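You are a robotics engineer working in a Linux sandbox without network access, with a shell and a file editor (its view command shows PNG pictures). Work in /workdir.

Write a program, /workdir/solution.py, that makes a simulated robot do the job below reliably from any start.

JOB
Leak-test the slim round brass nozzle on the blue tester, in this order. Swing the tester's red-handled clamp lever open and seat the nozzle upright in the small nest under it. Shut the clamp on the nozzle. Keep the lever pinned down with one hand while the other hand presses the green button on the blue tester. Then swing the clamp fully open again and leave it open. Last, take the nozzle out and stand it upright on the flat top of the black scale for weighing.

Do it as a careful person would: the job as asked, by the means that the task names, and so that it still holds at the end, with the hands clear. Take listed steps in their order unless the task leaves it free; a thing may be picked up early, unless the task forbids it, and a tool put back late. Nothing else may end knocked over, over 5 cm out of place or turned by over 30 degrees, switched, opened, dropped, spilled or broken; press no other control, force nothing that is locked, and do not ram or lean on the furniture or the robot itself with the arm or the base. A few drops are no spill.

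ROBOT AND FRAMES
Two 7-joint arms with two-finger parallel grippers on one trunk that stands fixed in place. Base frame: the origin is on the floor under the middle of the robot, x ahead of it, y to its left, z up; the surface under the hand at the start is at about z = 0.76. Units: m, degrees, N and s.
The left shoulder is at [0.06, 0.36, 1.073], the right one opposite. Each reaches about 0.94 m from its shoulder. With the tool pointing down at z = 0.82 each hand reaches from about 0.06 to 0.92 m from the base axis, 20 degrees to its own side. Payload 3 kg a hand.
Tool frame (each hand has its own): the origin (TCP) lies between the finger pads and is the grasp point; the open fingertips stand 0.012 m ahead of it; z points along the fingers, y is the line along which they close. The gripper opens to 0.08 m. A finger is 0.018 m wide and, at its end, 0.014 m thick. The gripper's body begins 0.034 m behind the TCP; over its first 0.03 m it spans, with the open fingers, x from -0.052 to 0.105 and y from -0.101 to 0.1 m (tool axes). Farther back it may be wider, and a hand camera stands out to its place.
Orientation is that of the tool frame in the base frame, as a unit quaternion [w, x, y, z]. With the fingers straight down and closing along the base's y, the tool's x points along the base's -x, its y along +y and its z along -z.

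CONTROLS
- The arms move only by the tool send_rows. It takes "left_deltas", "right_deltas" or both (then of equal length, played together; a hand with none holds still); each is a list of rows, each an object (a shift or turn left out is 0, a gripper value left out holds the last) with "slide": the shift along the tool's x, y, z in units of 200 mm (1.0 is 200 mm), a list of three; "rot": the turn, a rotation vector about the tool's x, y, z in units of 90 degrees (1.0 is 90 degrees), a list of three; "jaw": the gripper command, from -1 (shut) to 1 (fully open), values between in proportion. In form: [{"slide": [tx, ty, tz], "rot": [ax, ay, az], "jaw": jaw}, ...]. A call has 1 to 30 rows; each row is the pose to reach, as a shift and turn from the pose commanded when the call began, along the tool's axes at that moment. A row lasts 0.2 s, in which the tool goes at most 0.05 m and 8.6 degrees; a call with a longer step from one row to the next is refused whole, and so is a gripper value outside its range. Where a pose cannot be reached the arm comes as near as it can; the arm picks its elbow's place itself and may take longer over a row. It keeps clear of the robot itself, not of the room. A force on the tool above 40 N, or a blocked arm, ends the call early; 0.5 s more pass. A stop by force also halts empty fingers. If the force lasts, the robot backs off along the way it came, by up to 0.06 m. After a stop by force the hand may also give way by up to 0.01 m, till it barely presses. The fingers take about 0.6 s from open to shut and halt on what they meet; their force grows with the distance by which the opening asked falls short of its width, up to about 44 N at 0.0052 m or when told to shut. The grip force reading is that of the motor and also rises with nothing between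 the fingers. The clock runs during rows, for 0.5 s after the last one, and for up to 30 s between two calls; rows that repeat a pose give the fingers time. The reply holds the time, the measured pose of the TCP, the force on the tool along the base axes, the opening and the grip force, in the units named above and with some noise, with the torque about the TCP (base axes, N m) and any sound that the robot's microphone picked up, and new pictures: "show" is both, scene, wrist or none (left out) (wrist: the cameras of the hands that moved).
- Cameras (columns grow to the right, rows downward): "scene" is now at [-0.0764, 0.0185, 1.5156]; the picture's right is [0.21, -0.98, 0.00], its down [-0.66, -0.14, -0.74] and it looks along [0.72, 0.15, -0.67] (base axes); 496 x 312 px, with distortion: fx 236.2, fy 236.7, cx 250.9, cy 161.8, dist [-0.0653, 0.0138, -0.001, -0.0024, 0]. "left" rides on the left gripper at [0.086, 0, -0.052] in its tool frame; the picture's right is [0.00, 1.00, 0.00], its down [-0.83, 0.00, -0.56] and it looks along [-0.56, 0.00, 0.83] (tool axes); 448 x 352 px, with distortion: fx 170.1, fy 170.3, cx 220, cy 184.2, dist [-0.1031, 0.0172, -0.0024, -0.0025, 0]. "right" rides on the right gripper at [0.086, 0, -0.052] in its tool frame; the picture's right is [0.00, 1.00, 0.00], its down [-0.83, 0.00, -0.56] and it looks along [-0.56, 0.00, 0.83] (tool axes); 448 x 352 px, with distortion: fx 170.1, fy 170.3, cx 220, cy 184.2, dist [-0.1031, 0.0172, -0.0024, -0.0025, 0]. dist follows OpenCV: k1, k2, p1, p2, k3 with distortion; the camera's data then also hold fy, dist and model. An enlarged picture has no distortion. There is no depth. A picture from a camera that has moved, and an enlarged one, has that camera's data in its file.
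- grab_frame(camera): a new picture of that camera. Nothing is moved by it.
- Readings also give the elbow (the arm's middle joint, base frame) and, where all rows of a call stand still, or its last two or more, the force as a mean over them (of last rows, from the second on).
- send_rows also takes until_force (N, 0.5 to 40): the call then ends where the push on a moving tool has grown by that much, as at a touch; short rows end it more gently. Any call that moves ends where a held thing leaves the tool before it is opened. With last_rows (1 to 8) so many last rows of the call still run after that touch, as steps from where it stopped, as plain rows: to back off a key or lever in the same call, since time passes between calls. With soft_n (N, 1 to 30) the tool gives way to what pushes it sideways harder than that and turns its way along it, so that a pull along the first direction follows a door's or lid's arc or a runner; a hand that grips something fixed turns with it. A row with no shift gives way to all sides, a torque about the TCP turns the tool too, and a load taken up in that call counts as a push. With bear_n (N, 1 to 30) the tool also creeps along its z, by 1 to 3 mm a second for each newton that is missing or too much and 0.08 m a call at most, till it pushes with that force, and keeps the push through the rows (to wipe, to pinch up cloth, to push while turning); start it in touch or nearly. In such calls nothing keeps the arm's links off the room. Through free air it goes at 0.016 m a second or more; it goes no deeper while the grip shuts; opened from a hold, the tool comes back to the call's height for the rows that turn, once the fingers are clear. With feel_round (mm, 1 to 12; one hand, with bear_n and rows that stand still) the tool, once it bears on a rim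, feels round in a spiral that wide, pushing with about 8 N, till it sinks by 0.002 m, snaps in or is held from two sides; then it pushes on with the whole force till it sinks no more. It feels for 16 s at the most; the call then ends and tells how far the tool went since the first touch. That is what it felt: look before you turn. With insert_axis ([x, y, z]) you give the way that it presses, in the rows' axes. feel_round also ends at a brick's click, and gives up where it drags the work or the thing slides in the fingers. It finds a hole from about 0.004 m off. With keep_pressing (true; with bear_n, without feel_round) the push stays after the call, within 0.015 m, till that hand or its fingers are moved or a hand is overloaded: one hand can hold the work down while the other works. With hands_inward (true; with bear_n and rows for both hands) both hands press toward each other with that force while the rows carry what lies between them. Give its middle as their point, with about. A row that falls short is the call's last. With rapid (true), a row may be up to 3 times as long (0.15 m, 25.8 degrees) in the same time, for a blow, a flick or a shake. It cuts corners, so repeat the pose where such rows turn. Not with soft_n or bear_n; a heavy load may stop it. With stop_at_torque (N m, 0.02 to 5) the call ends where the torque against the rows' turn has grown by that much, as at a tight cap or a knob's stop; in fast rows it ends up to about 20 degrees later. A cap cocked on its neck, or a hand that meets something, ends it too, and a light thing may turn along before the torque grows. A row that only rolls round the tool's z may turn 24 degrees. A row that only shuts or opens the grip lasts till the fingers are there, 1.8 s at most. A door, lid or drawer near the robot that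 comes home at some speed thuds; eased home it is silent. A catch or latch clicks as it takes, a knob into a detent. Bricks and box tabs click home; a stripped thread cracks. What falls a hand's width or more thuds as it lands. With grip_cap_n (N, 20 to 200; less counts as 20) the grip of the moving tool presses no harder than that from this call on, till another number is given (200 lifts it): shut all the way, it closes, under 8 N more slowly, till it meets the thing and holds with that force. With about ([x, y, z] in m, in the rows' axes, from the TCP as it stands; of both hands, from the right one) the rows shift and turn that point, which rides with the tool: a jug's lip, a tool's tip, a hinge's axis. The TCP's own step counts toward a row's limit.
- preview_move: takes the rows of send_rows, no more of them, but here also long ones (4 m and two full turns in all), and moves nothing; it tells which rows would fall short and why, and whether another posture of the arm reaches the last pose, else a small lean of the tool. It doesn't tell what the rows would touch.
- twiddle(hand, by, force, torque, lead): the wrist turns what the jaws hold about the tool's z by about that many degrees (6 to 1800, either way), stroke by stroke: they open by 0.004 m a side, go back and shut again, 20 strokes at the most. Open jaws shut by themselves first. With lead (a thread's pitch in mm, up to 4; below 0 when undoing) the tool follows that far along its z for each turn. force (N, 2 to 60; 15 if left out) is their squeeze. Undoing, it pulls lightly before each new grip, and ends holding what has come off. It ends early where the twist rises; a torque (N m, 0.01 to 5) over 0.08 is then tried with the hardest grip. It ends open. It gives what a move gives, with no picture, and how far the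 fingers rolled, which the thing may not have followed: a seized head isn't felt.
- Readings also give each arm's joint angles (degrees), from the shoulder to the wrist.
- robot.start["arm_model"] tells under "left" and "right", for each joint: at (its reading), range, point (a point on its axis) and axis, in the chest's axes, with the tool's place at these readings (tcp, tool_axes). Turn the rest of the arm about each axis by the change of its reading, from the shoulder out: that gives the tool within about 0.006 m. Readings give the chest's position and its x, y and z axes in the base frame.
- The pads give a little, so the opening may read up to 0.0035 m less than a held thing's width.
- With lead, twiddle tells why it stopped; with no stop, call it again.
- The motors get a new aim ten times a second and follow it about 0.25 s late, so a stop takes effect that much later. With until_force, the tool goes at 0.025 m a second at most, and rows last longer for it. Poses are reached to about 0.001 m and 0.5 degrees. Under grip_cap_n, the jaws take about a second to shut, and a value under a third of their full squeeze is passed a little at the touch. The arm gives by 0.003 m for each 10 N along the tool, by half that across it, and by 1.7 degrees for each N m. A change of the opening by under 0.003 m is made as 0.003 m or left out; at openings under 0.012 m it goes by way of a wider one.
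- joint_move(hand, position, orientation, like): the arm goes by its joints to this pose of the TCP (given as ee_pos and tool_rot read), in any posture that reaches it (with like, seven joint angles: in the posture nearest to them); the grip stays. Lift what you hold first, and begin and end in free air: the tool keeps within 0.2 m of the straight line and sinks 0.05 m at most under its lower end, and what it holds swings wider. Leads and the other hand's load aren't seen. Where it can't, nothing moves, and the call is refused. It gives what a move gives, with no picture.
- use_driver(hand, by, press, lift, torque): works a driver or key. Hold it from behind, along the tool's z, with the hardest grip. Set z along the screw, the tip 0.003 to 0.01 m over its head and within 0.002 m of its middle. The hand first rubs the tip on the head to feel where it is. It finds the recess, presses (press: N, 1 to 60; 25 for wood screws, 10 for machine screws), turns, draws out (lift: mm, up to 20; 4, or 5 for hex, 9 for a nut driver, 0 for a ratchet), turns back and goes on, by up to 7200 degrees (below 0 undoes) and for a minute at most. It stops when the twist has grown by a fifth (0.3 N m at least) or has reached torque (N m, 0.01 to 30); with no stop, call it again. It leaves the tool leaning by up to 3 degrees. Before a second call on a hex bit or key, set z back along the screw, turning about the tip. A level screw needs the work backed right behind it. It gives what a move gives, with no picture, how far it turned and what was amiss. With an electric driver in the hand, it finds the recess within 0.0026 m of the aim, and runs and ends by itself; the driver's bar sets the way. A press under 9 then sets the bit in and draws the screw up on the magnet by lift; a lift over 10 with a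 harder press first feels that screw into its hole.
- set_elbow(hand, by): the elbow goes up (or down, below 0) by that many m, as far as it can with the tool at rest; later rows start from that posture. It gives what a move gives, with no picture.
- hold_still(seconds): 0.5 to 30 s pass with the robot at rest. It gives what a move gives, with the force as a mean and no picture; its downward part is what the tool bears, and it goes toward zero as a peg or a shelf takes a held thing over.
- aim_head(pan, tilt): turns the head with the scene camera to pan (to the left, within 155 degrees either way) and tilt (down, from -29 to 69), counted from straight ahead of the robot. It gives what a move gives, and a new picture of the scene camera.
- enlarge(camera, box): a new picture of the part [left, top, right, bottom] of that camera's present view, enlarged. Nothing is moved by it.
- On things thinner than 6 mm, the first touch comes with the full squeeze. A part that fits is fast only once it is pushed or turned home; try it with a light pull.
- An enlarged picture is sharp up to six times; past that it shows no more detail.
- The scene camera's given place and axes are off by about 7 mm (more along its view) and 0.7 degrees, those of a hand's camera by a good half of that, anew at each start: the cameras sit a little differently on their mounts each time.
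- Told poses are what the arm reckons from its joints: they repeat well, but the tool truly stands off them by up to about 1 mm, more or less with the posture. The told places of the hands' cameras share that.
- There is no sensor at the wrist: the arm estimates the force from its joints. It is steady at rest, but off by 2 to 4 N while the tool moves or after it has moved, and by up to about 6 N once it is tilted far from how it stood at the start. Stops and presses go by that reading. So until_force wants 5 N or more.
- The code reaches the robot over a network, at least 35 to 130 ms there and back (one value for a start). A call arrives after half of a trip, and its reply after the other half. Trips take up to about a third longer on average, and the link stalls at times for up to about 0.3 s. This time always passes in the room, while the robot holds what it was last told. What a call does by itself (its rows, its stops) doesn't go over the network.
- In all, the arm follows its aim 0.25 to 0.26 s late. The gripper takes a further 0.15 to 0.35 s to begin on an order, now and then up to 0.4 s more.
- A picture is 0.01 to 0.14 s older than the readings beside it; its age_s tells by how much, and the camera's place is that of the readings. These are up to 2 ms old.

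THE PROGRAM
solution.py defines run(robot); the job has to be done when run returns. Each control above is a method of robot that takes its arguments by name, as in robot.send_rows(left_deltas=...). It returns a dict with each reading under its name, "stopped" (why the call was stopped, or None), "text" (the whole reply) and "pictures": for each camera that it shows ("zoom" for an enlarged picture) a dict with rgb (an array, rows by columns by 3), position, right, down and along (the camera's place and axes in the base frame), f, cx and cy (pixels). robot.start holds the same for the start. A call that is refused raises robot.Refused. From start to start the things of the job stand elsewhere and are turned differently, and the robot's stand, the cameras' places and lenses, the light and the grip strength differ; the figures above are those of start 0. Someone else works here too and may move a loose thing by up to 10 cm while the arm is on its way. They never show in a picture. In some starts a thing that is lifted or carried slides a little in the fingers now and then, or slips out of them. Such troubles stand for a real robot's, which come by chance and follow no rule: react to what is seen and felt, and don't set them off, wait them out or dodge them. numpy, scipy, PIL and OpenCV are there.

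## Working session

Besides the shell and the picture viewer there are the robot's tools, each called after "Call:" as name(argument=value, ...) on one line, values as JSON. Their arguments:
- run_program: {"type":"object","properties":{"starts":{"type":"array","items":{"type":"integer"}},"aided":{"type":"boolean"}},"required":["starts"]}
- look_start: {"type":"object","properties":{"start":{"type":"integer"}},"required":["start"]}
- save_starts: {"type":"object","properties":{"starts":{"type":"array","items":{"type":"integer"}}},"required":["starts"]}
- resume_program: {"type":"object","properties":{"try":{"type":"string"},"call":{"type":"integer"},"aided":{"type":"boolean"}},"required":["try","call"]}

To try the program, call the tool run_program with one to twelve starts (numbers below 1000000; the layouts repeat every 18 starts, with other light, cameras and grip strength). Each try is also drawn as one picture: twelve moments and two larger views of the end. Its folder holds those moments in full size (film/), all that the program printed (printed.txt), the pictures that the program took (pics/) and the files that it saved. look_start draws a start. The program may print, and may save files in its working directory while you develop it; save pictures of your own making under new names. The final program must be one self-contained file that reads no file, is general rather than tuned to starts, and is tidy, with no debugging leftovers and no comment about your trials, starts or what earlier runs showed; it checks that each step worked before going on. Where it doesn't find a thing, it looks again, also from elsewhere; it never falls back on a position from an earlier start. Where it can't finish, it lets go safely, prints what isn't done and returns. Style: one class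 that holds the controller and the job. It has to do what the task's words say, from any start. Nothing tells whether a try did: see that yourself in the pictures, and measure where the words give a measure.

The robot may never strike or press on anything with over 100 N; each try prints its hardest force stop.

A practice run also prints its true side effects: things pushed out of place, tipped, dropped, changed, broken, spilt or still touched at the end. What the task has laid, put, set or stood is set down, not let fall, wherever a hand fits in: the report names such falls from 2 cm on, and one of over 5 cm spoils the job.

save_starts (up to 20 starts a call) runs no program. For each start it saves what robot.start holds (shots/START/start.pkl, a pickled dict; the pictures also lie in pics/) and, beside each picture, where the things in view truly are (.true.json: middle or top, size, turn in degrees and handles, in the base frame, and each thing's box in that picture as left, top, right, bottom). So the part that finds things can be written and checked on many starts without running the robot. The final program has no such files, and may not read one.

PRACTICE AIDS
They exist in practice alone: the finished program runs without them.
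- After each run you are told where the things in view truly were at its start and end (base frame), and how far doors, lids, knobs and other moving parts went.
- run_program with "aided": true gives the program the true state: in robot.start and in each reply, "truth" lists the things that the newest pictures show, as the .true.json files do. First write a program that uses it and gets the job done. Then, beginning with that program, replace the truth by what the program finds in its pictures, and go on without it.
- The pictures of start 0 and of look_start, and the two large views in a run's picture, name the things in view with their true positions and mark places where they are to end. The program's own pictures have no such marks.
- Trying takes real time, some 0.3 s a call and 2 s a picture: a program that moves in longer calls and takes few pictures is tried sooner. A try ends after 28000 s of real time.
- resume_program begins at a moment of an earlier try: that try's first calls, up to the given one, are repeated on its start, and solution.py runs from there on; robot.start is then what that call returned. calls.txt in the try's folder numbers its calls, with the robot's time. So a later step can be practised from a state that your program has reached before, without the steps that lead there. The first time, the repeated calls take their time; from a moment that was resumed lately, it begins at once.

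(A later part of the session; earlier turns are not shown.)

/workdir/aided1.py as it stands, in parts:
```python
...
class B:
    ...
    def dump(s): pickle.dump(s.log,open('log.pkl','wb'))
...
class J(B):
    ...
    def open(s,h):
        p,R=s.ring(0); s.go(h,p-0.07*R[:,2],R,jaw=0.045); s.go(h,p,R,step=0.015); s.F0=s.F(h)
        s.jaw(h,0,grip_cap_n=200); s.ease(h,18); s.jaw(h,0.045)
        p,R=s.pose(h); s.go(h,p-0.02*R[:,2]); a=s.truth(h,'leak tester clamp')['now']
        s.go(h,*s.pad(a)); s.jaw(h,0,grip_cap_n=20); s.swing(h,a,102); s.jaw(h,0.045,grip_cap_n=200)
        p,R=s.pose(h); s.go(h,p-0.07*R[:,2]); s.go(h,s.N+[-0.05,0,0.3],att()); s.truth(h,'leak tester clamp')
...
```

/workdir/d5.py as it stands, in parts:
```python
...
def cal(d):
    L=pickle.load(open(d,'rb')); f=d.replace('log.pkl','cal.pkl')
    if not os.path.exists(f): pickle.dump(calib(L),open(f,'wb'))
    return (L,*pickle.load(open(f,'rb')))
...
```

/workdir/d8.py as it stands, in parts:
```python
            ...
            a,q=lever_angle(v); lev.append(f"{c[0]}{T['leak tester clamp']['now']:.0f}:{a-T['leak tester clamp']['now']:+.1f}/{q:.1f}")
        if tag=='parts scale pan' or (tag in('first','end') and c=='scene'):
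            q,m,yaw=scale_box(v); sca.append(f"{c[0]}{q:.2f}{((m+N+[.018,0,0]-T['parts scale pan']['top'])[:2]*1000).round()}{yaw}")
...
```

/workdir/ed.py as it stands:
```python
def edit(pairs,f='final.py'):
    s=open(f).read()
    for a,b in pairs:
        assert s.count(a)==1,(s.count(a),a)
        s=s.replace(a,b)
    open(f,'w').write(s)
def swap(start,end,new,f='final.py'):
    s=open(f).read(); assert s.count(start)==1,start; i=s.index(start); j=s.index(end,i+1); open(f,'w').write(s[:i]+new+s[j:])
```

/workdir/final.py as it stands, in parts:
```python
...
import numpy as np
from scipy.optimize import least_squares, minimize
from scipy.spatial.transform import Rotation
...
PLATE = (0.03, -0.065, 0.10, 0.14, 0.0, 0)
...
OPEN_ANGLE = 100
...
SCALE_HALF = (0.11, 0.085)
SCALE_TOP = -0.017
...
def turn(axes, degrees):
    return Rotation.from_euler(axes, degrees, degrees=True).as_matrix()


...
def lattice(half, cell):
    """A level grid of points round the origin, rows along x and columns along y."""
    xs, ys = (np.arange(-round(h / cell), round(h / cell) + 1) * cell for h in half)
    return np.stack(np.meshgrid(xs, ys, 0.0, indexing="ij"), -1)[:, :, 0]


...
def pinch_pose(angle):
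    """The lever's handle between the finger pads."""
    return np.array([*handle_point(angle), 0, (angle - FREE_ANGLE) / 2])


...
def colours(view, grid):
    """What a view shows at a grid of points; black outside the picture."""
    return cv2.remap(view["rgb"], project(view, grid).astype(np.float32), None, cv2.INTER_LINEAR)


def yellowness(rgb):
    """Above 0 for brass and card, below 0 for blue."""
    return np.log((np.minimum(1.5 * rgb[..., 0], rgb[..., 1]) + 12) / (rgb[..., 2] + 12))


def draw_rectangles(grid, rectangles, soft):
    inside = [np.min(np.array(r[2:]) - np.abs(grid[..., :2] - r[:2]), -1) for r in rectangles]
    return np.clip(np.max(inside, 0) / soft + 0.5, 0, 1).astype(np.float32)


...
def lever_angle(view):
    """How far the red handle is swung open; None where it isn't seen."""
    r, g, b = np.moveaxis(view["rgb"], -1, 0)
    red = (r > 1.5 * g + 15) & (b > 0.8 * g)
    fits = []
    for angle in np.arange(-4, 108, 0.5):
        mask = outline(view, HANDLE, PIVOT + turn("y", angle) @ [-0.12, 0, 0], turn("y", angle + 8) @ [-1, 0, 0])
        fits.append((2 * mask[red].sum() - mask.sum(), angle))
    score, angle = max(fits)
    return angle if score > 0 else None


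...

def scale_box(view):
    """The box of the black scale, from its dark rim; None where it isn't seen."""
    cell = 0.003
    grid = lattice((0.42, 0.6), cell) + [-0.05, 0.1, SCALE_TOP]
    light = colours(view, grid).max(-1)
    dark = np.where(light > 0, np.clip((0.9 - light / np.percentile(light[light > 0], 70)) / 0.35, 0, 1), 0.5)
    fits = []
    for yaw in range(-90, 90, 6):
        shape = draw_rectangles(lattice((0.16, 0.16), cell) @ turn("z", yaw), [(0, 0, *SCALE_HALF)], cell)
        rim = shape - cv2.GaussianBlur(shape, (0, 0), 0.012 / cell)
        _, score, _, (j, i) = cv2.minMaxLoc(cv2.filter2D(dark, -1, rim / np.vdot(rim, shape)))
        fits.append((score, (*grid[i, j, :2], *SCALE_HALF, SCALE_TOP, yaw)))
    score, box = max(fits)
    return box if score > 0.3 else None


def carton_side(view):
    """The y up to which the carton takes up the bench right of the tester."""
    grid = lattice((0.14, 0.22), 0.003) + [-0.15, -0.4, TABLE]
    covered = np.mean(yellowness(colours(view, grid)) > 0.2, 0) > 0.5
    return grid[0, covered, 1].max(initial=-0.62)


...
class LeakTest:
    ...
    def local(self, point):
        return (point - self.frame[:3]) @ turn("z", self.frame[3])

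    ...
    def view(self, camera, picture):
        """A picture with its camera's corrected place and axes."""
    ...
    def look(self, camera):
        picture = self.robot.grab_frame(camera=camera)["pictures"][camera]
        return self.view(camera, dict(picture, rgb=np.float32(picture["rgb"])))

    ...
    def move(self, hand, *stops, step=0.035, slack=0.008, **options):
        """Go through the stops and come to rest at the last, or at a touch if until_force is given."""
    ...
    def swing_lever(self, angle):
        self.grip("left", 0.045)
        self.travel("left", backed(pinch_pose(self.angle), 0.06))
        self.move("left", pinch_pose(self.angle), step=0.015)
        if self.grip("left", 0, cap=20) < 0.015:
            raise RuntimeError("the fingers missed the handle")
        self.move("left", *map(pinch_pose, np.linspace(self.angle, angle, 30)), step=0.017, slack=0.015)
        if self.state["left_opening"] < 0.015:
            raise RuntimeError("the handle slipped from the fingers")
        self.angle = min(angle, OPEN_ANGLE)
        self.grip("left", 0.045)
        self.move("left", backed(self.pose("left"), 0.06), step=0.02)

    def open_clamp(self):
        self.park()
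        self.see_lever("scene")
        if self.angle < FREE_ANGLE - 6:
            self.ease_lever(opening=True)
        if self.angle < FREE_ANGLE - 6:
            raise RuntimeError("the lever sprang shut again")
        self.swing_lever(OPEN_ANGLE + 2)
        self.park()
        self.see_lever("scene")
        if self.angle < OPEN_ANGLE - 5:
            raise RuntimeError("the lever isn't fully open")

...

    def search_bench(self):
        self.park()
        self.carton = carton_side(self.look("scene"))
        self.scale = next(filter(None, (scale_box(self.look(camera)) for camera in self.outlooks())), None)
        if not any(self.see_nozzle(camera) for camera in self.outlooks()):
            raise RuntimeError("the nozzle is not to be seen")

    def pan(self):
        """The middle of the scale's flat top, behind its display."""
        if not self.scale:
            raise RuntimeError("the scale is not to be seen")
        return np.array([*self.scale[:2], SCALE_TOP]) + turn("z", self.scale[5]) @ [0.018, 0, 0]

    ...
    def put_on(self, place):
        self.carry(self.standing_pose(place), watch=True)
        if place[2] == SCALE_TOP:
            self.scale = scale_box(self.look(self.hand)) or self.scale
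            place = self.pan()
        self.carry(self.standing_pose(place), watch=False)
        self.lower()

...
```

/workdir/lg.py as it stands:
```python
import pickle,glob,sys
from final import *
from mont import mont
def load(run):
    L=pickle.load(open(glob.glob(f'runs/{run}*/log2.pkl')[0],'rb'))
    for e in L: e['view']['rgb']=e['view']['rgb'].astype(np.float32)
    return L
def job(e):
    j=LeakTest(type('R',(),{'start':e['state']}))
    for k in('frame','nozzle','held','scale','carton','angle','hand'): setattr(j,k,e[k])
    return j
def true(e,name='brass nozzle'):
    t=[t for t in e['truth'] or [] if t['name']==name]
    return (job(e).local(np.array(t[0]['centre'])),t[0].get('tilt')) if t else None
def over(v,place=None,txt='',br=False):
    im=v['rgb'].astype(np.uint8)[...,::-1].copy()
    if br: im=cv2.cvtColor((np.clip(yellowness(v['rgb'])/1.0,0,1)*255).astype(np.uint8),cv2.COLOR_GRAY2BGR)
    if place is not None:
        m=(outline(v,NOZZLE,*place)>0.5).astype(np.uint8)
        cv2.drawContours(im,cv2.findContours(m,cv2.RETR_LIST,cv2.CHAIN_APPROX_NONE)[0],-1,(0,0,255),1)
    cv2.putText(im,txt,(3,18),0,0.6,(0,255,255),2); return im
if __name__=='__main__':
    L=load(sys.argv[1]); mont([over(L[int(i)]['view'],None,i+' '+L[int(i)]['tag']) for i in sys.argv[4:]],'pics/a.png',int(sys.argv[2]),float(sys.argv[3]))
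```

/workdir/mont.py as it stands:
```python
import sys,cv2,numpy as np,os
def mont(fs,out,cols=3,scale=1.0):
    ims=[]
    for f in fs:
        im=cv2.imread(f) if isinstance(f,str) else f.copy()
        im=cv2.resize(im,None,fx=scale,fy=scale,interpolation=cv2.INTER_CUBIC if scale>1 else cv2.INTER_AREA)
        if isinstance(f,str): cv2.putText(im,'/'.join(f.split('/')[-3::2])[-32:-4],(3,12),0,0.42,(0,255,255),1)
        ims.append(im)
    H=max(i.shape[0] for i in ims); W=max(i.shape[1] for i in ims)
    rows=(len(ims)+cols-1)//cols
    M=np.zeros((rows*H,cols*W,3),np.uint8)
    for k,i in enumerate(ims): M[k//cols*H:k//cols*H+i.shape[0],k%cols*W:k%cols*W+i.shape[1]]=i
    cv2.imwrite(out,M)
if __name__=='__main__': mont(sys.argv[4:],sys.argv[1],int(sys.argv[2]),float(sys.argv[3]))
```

View /workdir/runs/012_start4/film.png

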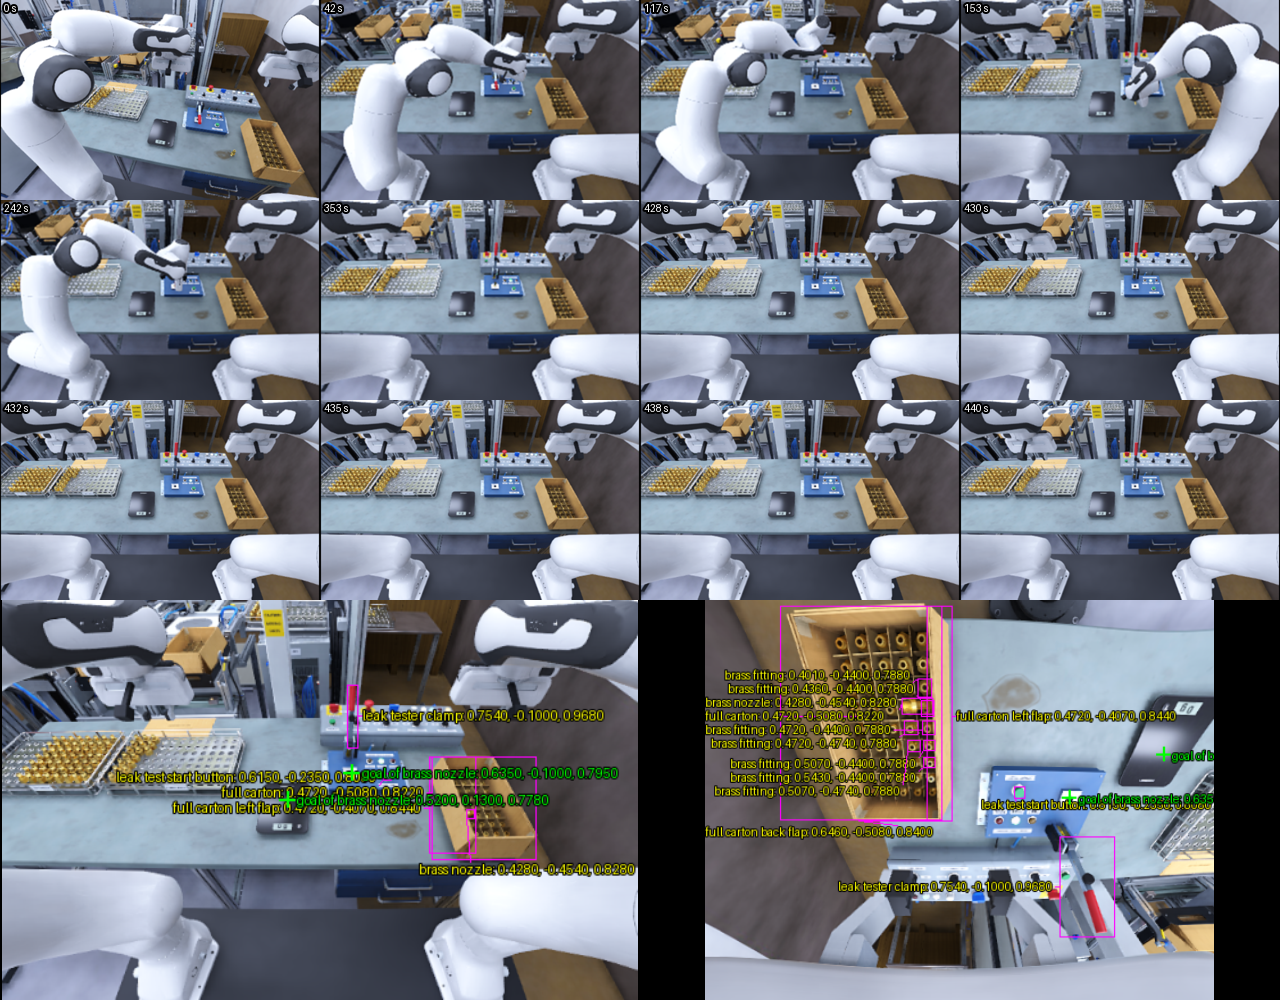

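```bash
cd /workdir && python - <<'E'
from ed import *
swap("def scale_box(view):","def carton_side",'''def scale_box(view, carton):
    """The box of the black scale, from its dark rim on the bare bench; None where it isn't seen."""
    cell = 0.003
    grid = lattice((0.42, 0.6), cell) + [-0.05, 0.1, SCALE_TOP]
    rgb = colours(view, grid)
    light = rgb.max(-1)
    dark = np.clip((0.9 - light / np.percentile(light[light > 0], 70)) / 0.35, 0, 1) * (np.abs(yellowness(rgb) + 0.2) < 0.4)
    dark[light == 0] = 0.5
    free = (np.abs(grid[..., 0] + 0.02) < 0.24) & (grid[..., 1] > carton + 0.08) & (grid[..., 1] < 0.5)
    free &= np.any(np.abs(grid[..., :2] - PLATE[:2]) - 0.07 > PLATE[2:4], -1)
    fits = []
    for yaw in range(-90, 90, 6):
        shape = draw_rectangles(lattice((0.16, 0.16), cell) @ turn("z", yaw), [(0, 0, *SCALE_HALF)], cell)
        rim = shape - cv2.GaussianBlur(shape, (0, 0), 0.012 / cell)
        _, score, _, (j, i) = cv2.minMaxLoc(cv2.filter2D(dark, -1, rim / np.vdot(rim, shape)) * free)
        fits.append((score, (*grid[i, j, :2], *SCALE_HALF, SCALE_TOP, yaw)))
    score, box = max(fits)
    return box if score > 0.3 else None


''')
edit([("scale_box(self.look(camera))","scale_box(self.look(camera), self.carton)"),("scale_box(self.look(self.hand))","scale_box(self.look(self.hand), self.carton)"),
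("""        self.move("left", *map(pinch_pose, np.linspace(self.angle, angle, 30)), step=0.017, slack=0.015)
""","""        short = min(angle, OPEN_ANGLE - 4)
        self.move("left", *map(pinch_pose, np.linspace(self.angle, short, 30)), step=0.017, slack=0.015)
        if angle > short:
            self.move("left", pinch_pose(angle + 3), step=0.0015, slack=0.015, until_force=10)
"""),("        self.angle = min(angle, OPEN_ANGLE)\n","        self.angle = angle\n"),("self.swing_lever(OPEN_ANGLE + 2)","self.swing_lever(OPEN_ANGLE)")])
E
cat > old2new.py <<'E'
# old logs -> log2 format
import d5,pickle,glob,numpy as np
from d3 import S
for d in sorted(glob.glob('runs/010*/log.pkl')+glob.glob('runs/009*/log.pkl')):
    L,s,N=d5.cal(d); out=[]; pan=[t for t in L[0][3] if t['name']=='parts scale pan'][0]['top']-N
    for tag,c,p,tr,st in L:
        v=s.view(c.replace('zoom',''),p); v['rgb']=p['rgb']; z='zoom' in c
        t={'first':'x' if z else 'search_bench','end':'x' if z else 'search_bench','nozzle':'see_nozzle','hover':'see_nozzle','low':'see_nozzle','weigh':'see_nozzle','seated':'x' if 'scene' in c else 'see_nozzle'}.get(tag,'old')
        out.append(dict(tag=t,zoom=z,view=v,truth=tr,frame=np.r_[s.origin,s.yaw],nozzle=None,held=None,scale=(pan[0]-.018,pan[1],.11,.085,-.017,0),carton=-0.319,angle=100,hand='left',state=st))
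    pickle.dump([e for e in out if e['tag'] in('search_bench','see_nozzle')],open(d.replace('log.pkl','log2.pkl'),'wb'))
E
python old2new.py
cat > t_scale.py <<'E'
from lg import *
import final,inspect
src=inspect.getsource(final.scale_box).replace("def scale_box(view, carton):","def sb(view, carton, ex=None):").replace("    fits = []","    fits = []\n    if ex is not None: free &= np.linalg.norm(grid[...,:2]-ex[:2],axis=-1)>0.05").replace("return box if score > 0.3 else None","return score,box")
exec(src)
for d in sorted(sum([glob.glob(f'runs/{a}*/log2.pkl') for a in sys.argv[1:]],[])):
    L=load(d.split('/')[1]); out=[]; seen=set()
    for e in L:
        if e['tag'] in('search_bench','put_on') and not e['zoom'] and e['tag'] not in seen:
            t=[t for t in e['truth'] or [] if t['name']=='parts scale pan']; seen.add(e['tag'])
            q,b=sb(e['view'],-0.319); c=job(e).local(np.array(t[0]['top']))-[.018,0,0] if t else np.array(b[:3])
            q2,b2=sb(e['view'],-0.319,c); out.append(f"{e['view']['camera'][0]} {q:.2f} {((b[:2]-c[:2])*1000).round()} {b[5]} next {q2:.2f} {np.round(b2[:2]-c[:2],2)}")
    print(d.split('/')[1],' | '.join(out))
E
python t_scale.py 009 010 012
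```

```text
009_start17 s 0.52 [-22.  -1.] 0 next 0.37 [ 0.05 -0.  ]
010_start12 s 0.44 [-0. -4.] 0 next 0.33 [-0.09 -0.45]
010_start13 s 0.66 [ 1. -0.] 0 next 0.39 [ 0.05 -0.  ]
010_start14 s 0.42 [-2. -1.] 0 next 0.33 [-0.1  -0.45]
010_start2 s 0.44 [ 1. -6.] 0 next 0.30 [-0.24 -0.45]
010_start4 s 0.50 [-0. -0.] 0 next 0.34 [-0.02 -0.43]
010_start5 s 0.44 [-1. -1.] 0 next 0.33 [-0.1  -0.43]
010_start7 s 0.49 [-19.  -4.] 0 next 0.38 [ 0.06 -0.  ]
010_start9 s 0.50 [-7. -1.] 0 next 0.33 [-0.15 -0.45]
012_start0 s 0.47 [-17.  -3.] 0 next 0.34 [-0.13 -0.42] | l 0.46 [1. 3.] 0 next 0.35 [0.05 0.  ]
012_start17 s 0.52 [-21.  -1.] 0 next 0.37 [ 0.05 -0.  ] | r 0.30 [177. -67.] 54 next 0.30 [ 0.18 -0.07]
012_start4 s 0.51 [-4. -1.] 0 next 0.33 [-0.02 -0.43] | r 0.30 [275. -79.] 54 next 0.30 [ 0.28 -0.08]
```

```bash
cd /workdir && python - <<'E'
from ed import *
swap("def scale_box(view, carton):","def carton_side",'''def scale_box(view, carton):
    """The box of the black scale; None where it isn't seen. Where it glares it is still less green than the bench."""
    cell = 0.003
    grid = lattice((0.39, 0.54), cell) + [-0.02, 0.12, SCALE_TOP]
    rgb = cv2.GaussianBlur(colours(view, grid), (0, 0), 1) + 12
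    dull = np.clip(np.log(rgb[..., 0] * rgb[..., 2] / rgb[..., 1] ** 2), -0.3, 0.3) * 2.5 - np.log(rgb.max(-1))
    seen = rgb.max(-1) > 13
    unlike = np.where(seen, np.clip(dull - np.percentile(dull[seen], 35), 0, 0.7), 0.3).astype(np.float32)
    places = grid[50:-50, 50:-50]
    free = (places[..., 1] > carton + 0.08) & np.any(np.abs(places[..., :2] - PLATE[:2]) - 0.07 > PLATE[2:4], -1)
    fits = []
    for yaw in range(-90, 90, 6):
        square = lattice((0.15, 0.15), cell) @ turn("z", yaw)
        shape, around = (draw_rectangles(square, [(0, 0, *np.add(SCALE_HALF, more))], cell) for more in (0, 0.03))
        scores = np.nan_to_num(cv2.matchTemplate(unlike, shape, cv2.TM_CCOEFF_NORMED, mask=around), posinf=0)
        _, score, _, (j, i) = cv2.minMaxLoc(scores * free)
        fits.append((score, (*places[i, j, :2], *SCALE_HALF, SCALE_TOP, yaw)))
    score, box = max(fits)
    return box if score > 0.3 else None


''')
E
sed -i "s/np.linalg.norm(grid\[...,:2\]-ex\[:2\],axis=-1)>0.05/np.linalg.norm(places[...,:2]-ex[:2],axis=-1)>0.08\\\\n    else: IM.append(cv2.cvtColor((unlike[::-1,::-1]*360).astype(np.uint8),8))/; s/^exec(src)/IM=[];exec(src)/" t_scale.py; echo "mont(IM,'pics/a.png',5,0.9)" >> t_scale.py; time python t_scale.py 009 010 012
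```

```text
009_start17 s 0.78 [-7. -2.] 0 next 0.47 [ 0.23 -0.21]
010_start12 s 0.63 [-3. -5.] 0 next 0.46 [-0.08 -0.01]
010_start13 s 0.88 [-2. -1.] 0 next 0.48 [0.12 0.28]
010_start14 s 0.60 [ 28. -11.] 84 next 0.48 [ 0.28 -0.21]
010_start2 s 0.80 [-8. -7.] 0 next 0.45 [-0.08 -0.01]
010_start4 s 0.75 [-3. -1.] 0 next 0.46 [ 0.34 -0.21]
010_start5 s 0.62 [-4. -5.] 0 next 0.45 [ 0.08 -0.01]
010_start7 s 0.76 [ 23. -14.] 84 next 0.47 [ 0.2  -0.22]
010_start9 s 0.80 [-4. -2.] 0 next 0.44 [0.08 0.01]
012_start0 s 0.69 [ 28. -13.] 84 next 0.51 [0.08 0.  ] | l 0.55 [ 1. -1.] 0 next 0.43 [-0.08 -0.  ]
012_start17 s 0.81 [-6. -2.] 0 next 0.51 [ 0.23 -0.21] | r 0.44 [ 249. -143.] -6 next 0.44 [ 0.25 -0.14]
012_start4 s 0.76 [-7. -5.] 0 next 0.53 [ 0.34 -0.23] | r 0.41 [ 353. -155.] -6 next 0.41 [ 0.35 -0.16]
real	0m12.456s
user	0m11.622s
sys	0m0.597s
```

View /workdir/pics/a.png

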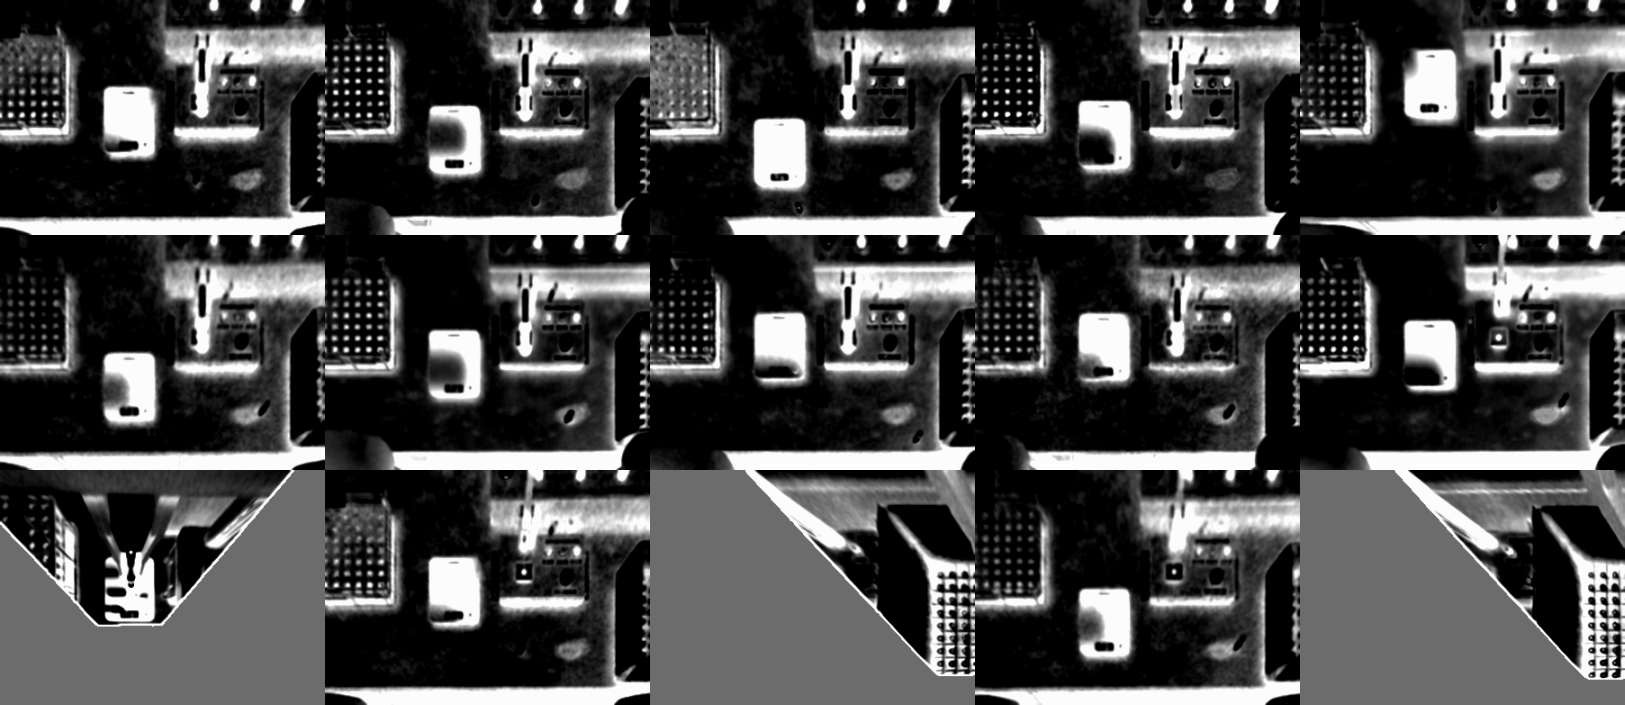

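```bash
cd /workdir && python - <<'E'
from ed import *
swap("def scale_box(view, carton):","def carton_side",'''def scale_box(view, carton):
    """The box of the black scale, from its four edges, which stay dark under glare; None where it isn't seen."""
    cell = 0.003
    fits = []
    for yaw in range(-90, 90, 5):
        grid = lattice((0.5, 0.5), cell) @ turn("z", yaw).T + [-0.03, 0.12, SCALE_TOP]
        light = colours(view, grid).max(-1)
        seen = cv2.erode(light, np.ones((9, 9))) > 0
        light = cv2.GaussianBlur(np.log(light + 12), (0, 0), 1)
        scores = 0
        for axis, side in itertools.product((0, 1), (-1, 1)):
            edge = np.clip(side * np.gradient(light, axis=axis) / 0.06, -1, 1) * seen
            edge = uniform_filter1d(edge, round(1.7 * SCALE_HALF[1 - axis] / cell), 1 - axis)
            scores += np.roll(maximum_filter1d(edge, 5, axis) + edge, -side * round(SCALE_HALF[axis] / cell), axis) / 8
        free = (grid[..., 1] > carton + 0.08) & (np.linalg.norm((grid - grid.mean((0, 1))) / [0.25, 0.36, 1], axis=-1) < 1)
        free &= np.any(np.abs(grid[..., :2] - PLATE[:2]) - 0.07 > PLATE[2:4], -1)
        _, score, _, (j, i) = cv2.minMaxLoc(cv2.blur(scores, (3, 3)) * free)
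        fits.append((score, (*grid[i, j, :2], *SCALE_HALF, SCALE_TOP, yaw)))
    score, box = max(fits)
    return box if score > 0.3 else None


''')
edit([("from scipy.optimize","from scipy.ndimage import maximum_filter1d, uniform_filter1d\nfrom scipy.optimize")])
E
cat > t_scale.py <<'E'
from lg import *
import final,inspect,re
src=inspect.getsource(final.scale_box).replace("def scale_box(view, carton):","def sb(view, carton, ex=None):").replace("        _, score","        if ex is not None: free &= np.linalg.norm(grid[...,:2]-ex[:2],axis=-1)>0.05\n        _, score")
exec(re.sub("return box if.*","return score,box",src))
for d in sorted(sum([glob.glob(f'runs/{a}*/log2.pkl') for a in sys.argv[1:]],[])):
    L=load(d.split('/')[1]+'/../'+d.split('/')[1]); out=[]; seen=set()
    for e in L:
        if e['tag'] in('search_bench','put_on') and not e['zoom'] and e['tag'] not in seen:
            t=[t for t in e['truth'] or [] if t['name']=='parts scale pan']; seen.add(e['tag'])
            q,b=sb(e['view'],-0.319); c=job(e).local(np.array(t[0]['top']))-[.018,0,0] if t else np.array(b[:3])
            q2,b2=sb(e['view'],-0.319,c); out.append(f"{e['view']['camera'][0]} {q:.2f} {((b[:2]-c[:2])*1000).round()} {b[5]} next {q2:.2f} {np.round(b2[:2]-c[:2],2)}")
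    print(d.split('/')[1],' | '.join(out))
E
sed -i "s|glob.glob(f'runs/{run}\*/log2.pkl')\[0\]|sorted(glob.glob(f'runs/{run}*/log2.pkl'),key=len)[0]|" lg.py; sed -i "s|+'/../'+d.split('/')\[1\]||" t_scale.py
time python t_scale.py 009 010 012
```

```text
009_start17 s 0.87 [-8.  1.] 0 next 0.52 [ 0.05 -0.01]
010_start12 s 0.82 [-1.  1.] 0 next 0.54 [-0.16 -0.  ]
010_start13 s 1.00 [3. 2.] 0 next 0.53 [ 0.05 -0.  ]
010_start14 s 0.78 [-6.  4.] 0 next 0.46 [ 0.09 -0.02]
010_start2 s 0.87 [-3. -1.] 0 next 0.66 [-0.01 -0.05]
010_start4 s 0.87 [-1.  5.] 0 next 0.47 [-0.02 -0.09]
010_start5 s 0.84 [-5.  4.] 0 next 0.47 [0.06 0.25]
010_start7 s 0.89 [-8. -2.] 0 next 0.57 [0.05 0.  ]
010_start9 s 0.88 [-8.  4.] 0 next 0.51 [-0.   -0.05]
012_start0 s 0.83 [-6.  2.] 0 next 0.54 [0.03 0.25] | l 0.68 [3. 2.] 0 next 0.54 [0.05 0.  ]
012_start17 s 0.88 [-7.  1.] 0 next 0.55 [ 0.05 -0.  ] | r 0.37 [ 238. -213.] 50 next 0.37 [ 0.24 -0.21]
012_start4 s 0.87 [-5.  4.] 0 next 0.47 [-0.01 -0.08] | r 0.43 [ 340. -217.] 55 next 0.43 [ 0.34 -0.22]
real	0m28.735s
user	0m27.417s
sys	0m1.607s
```

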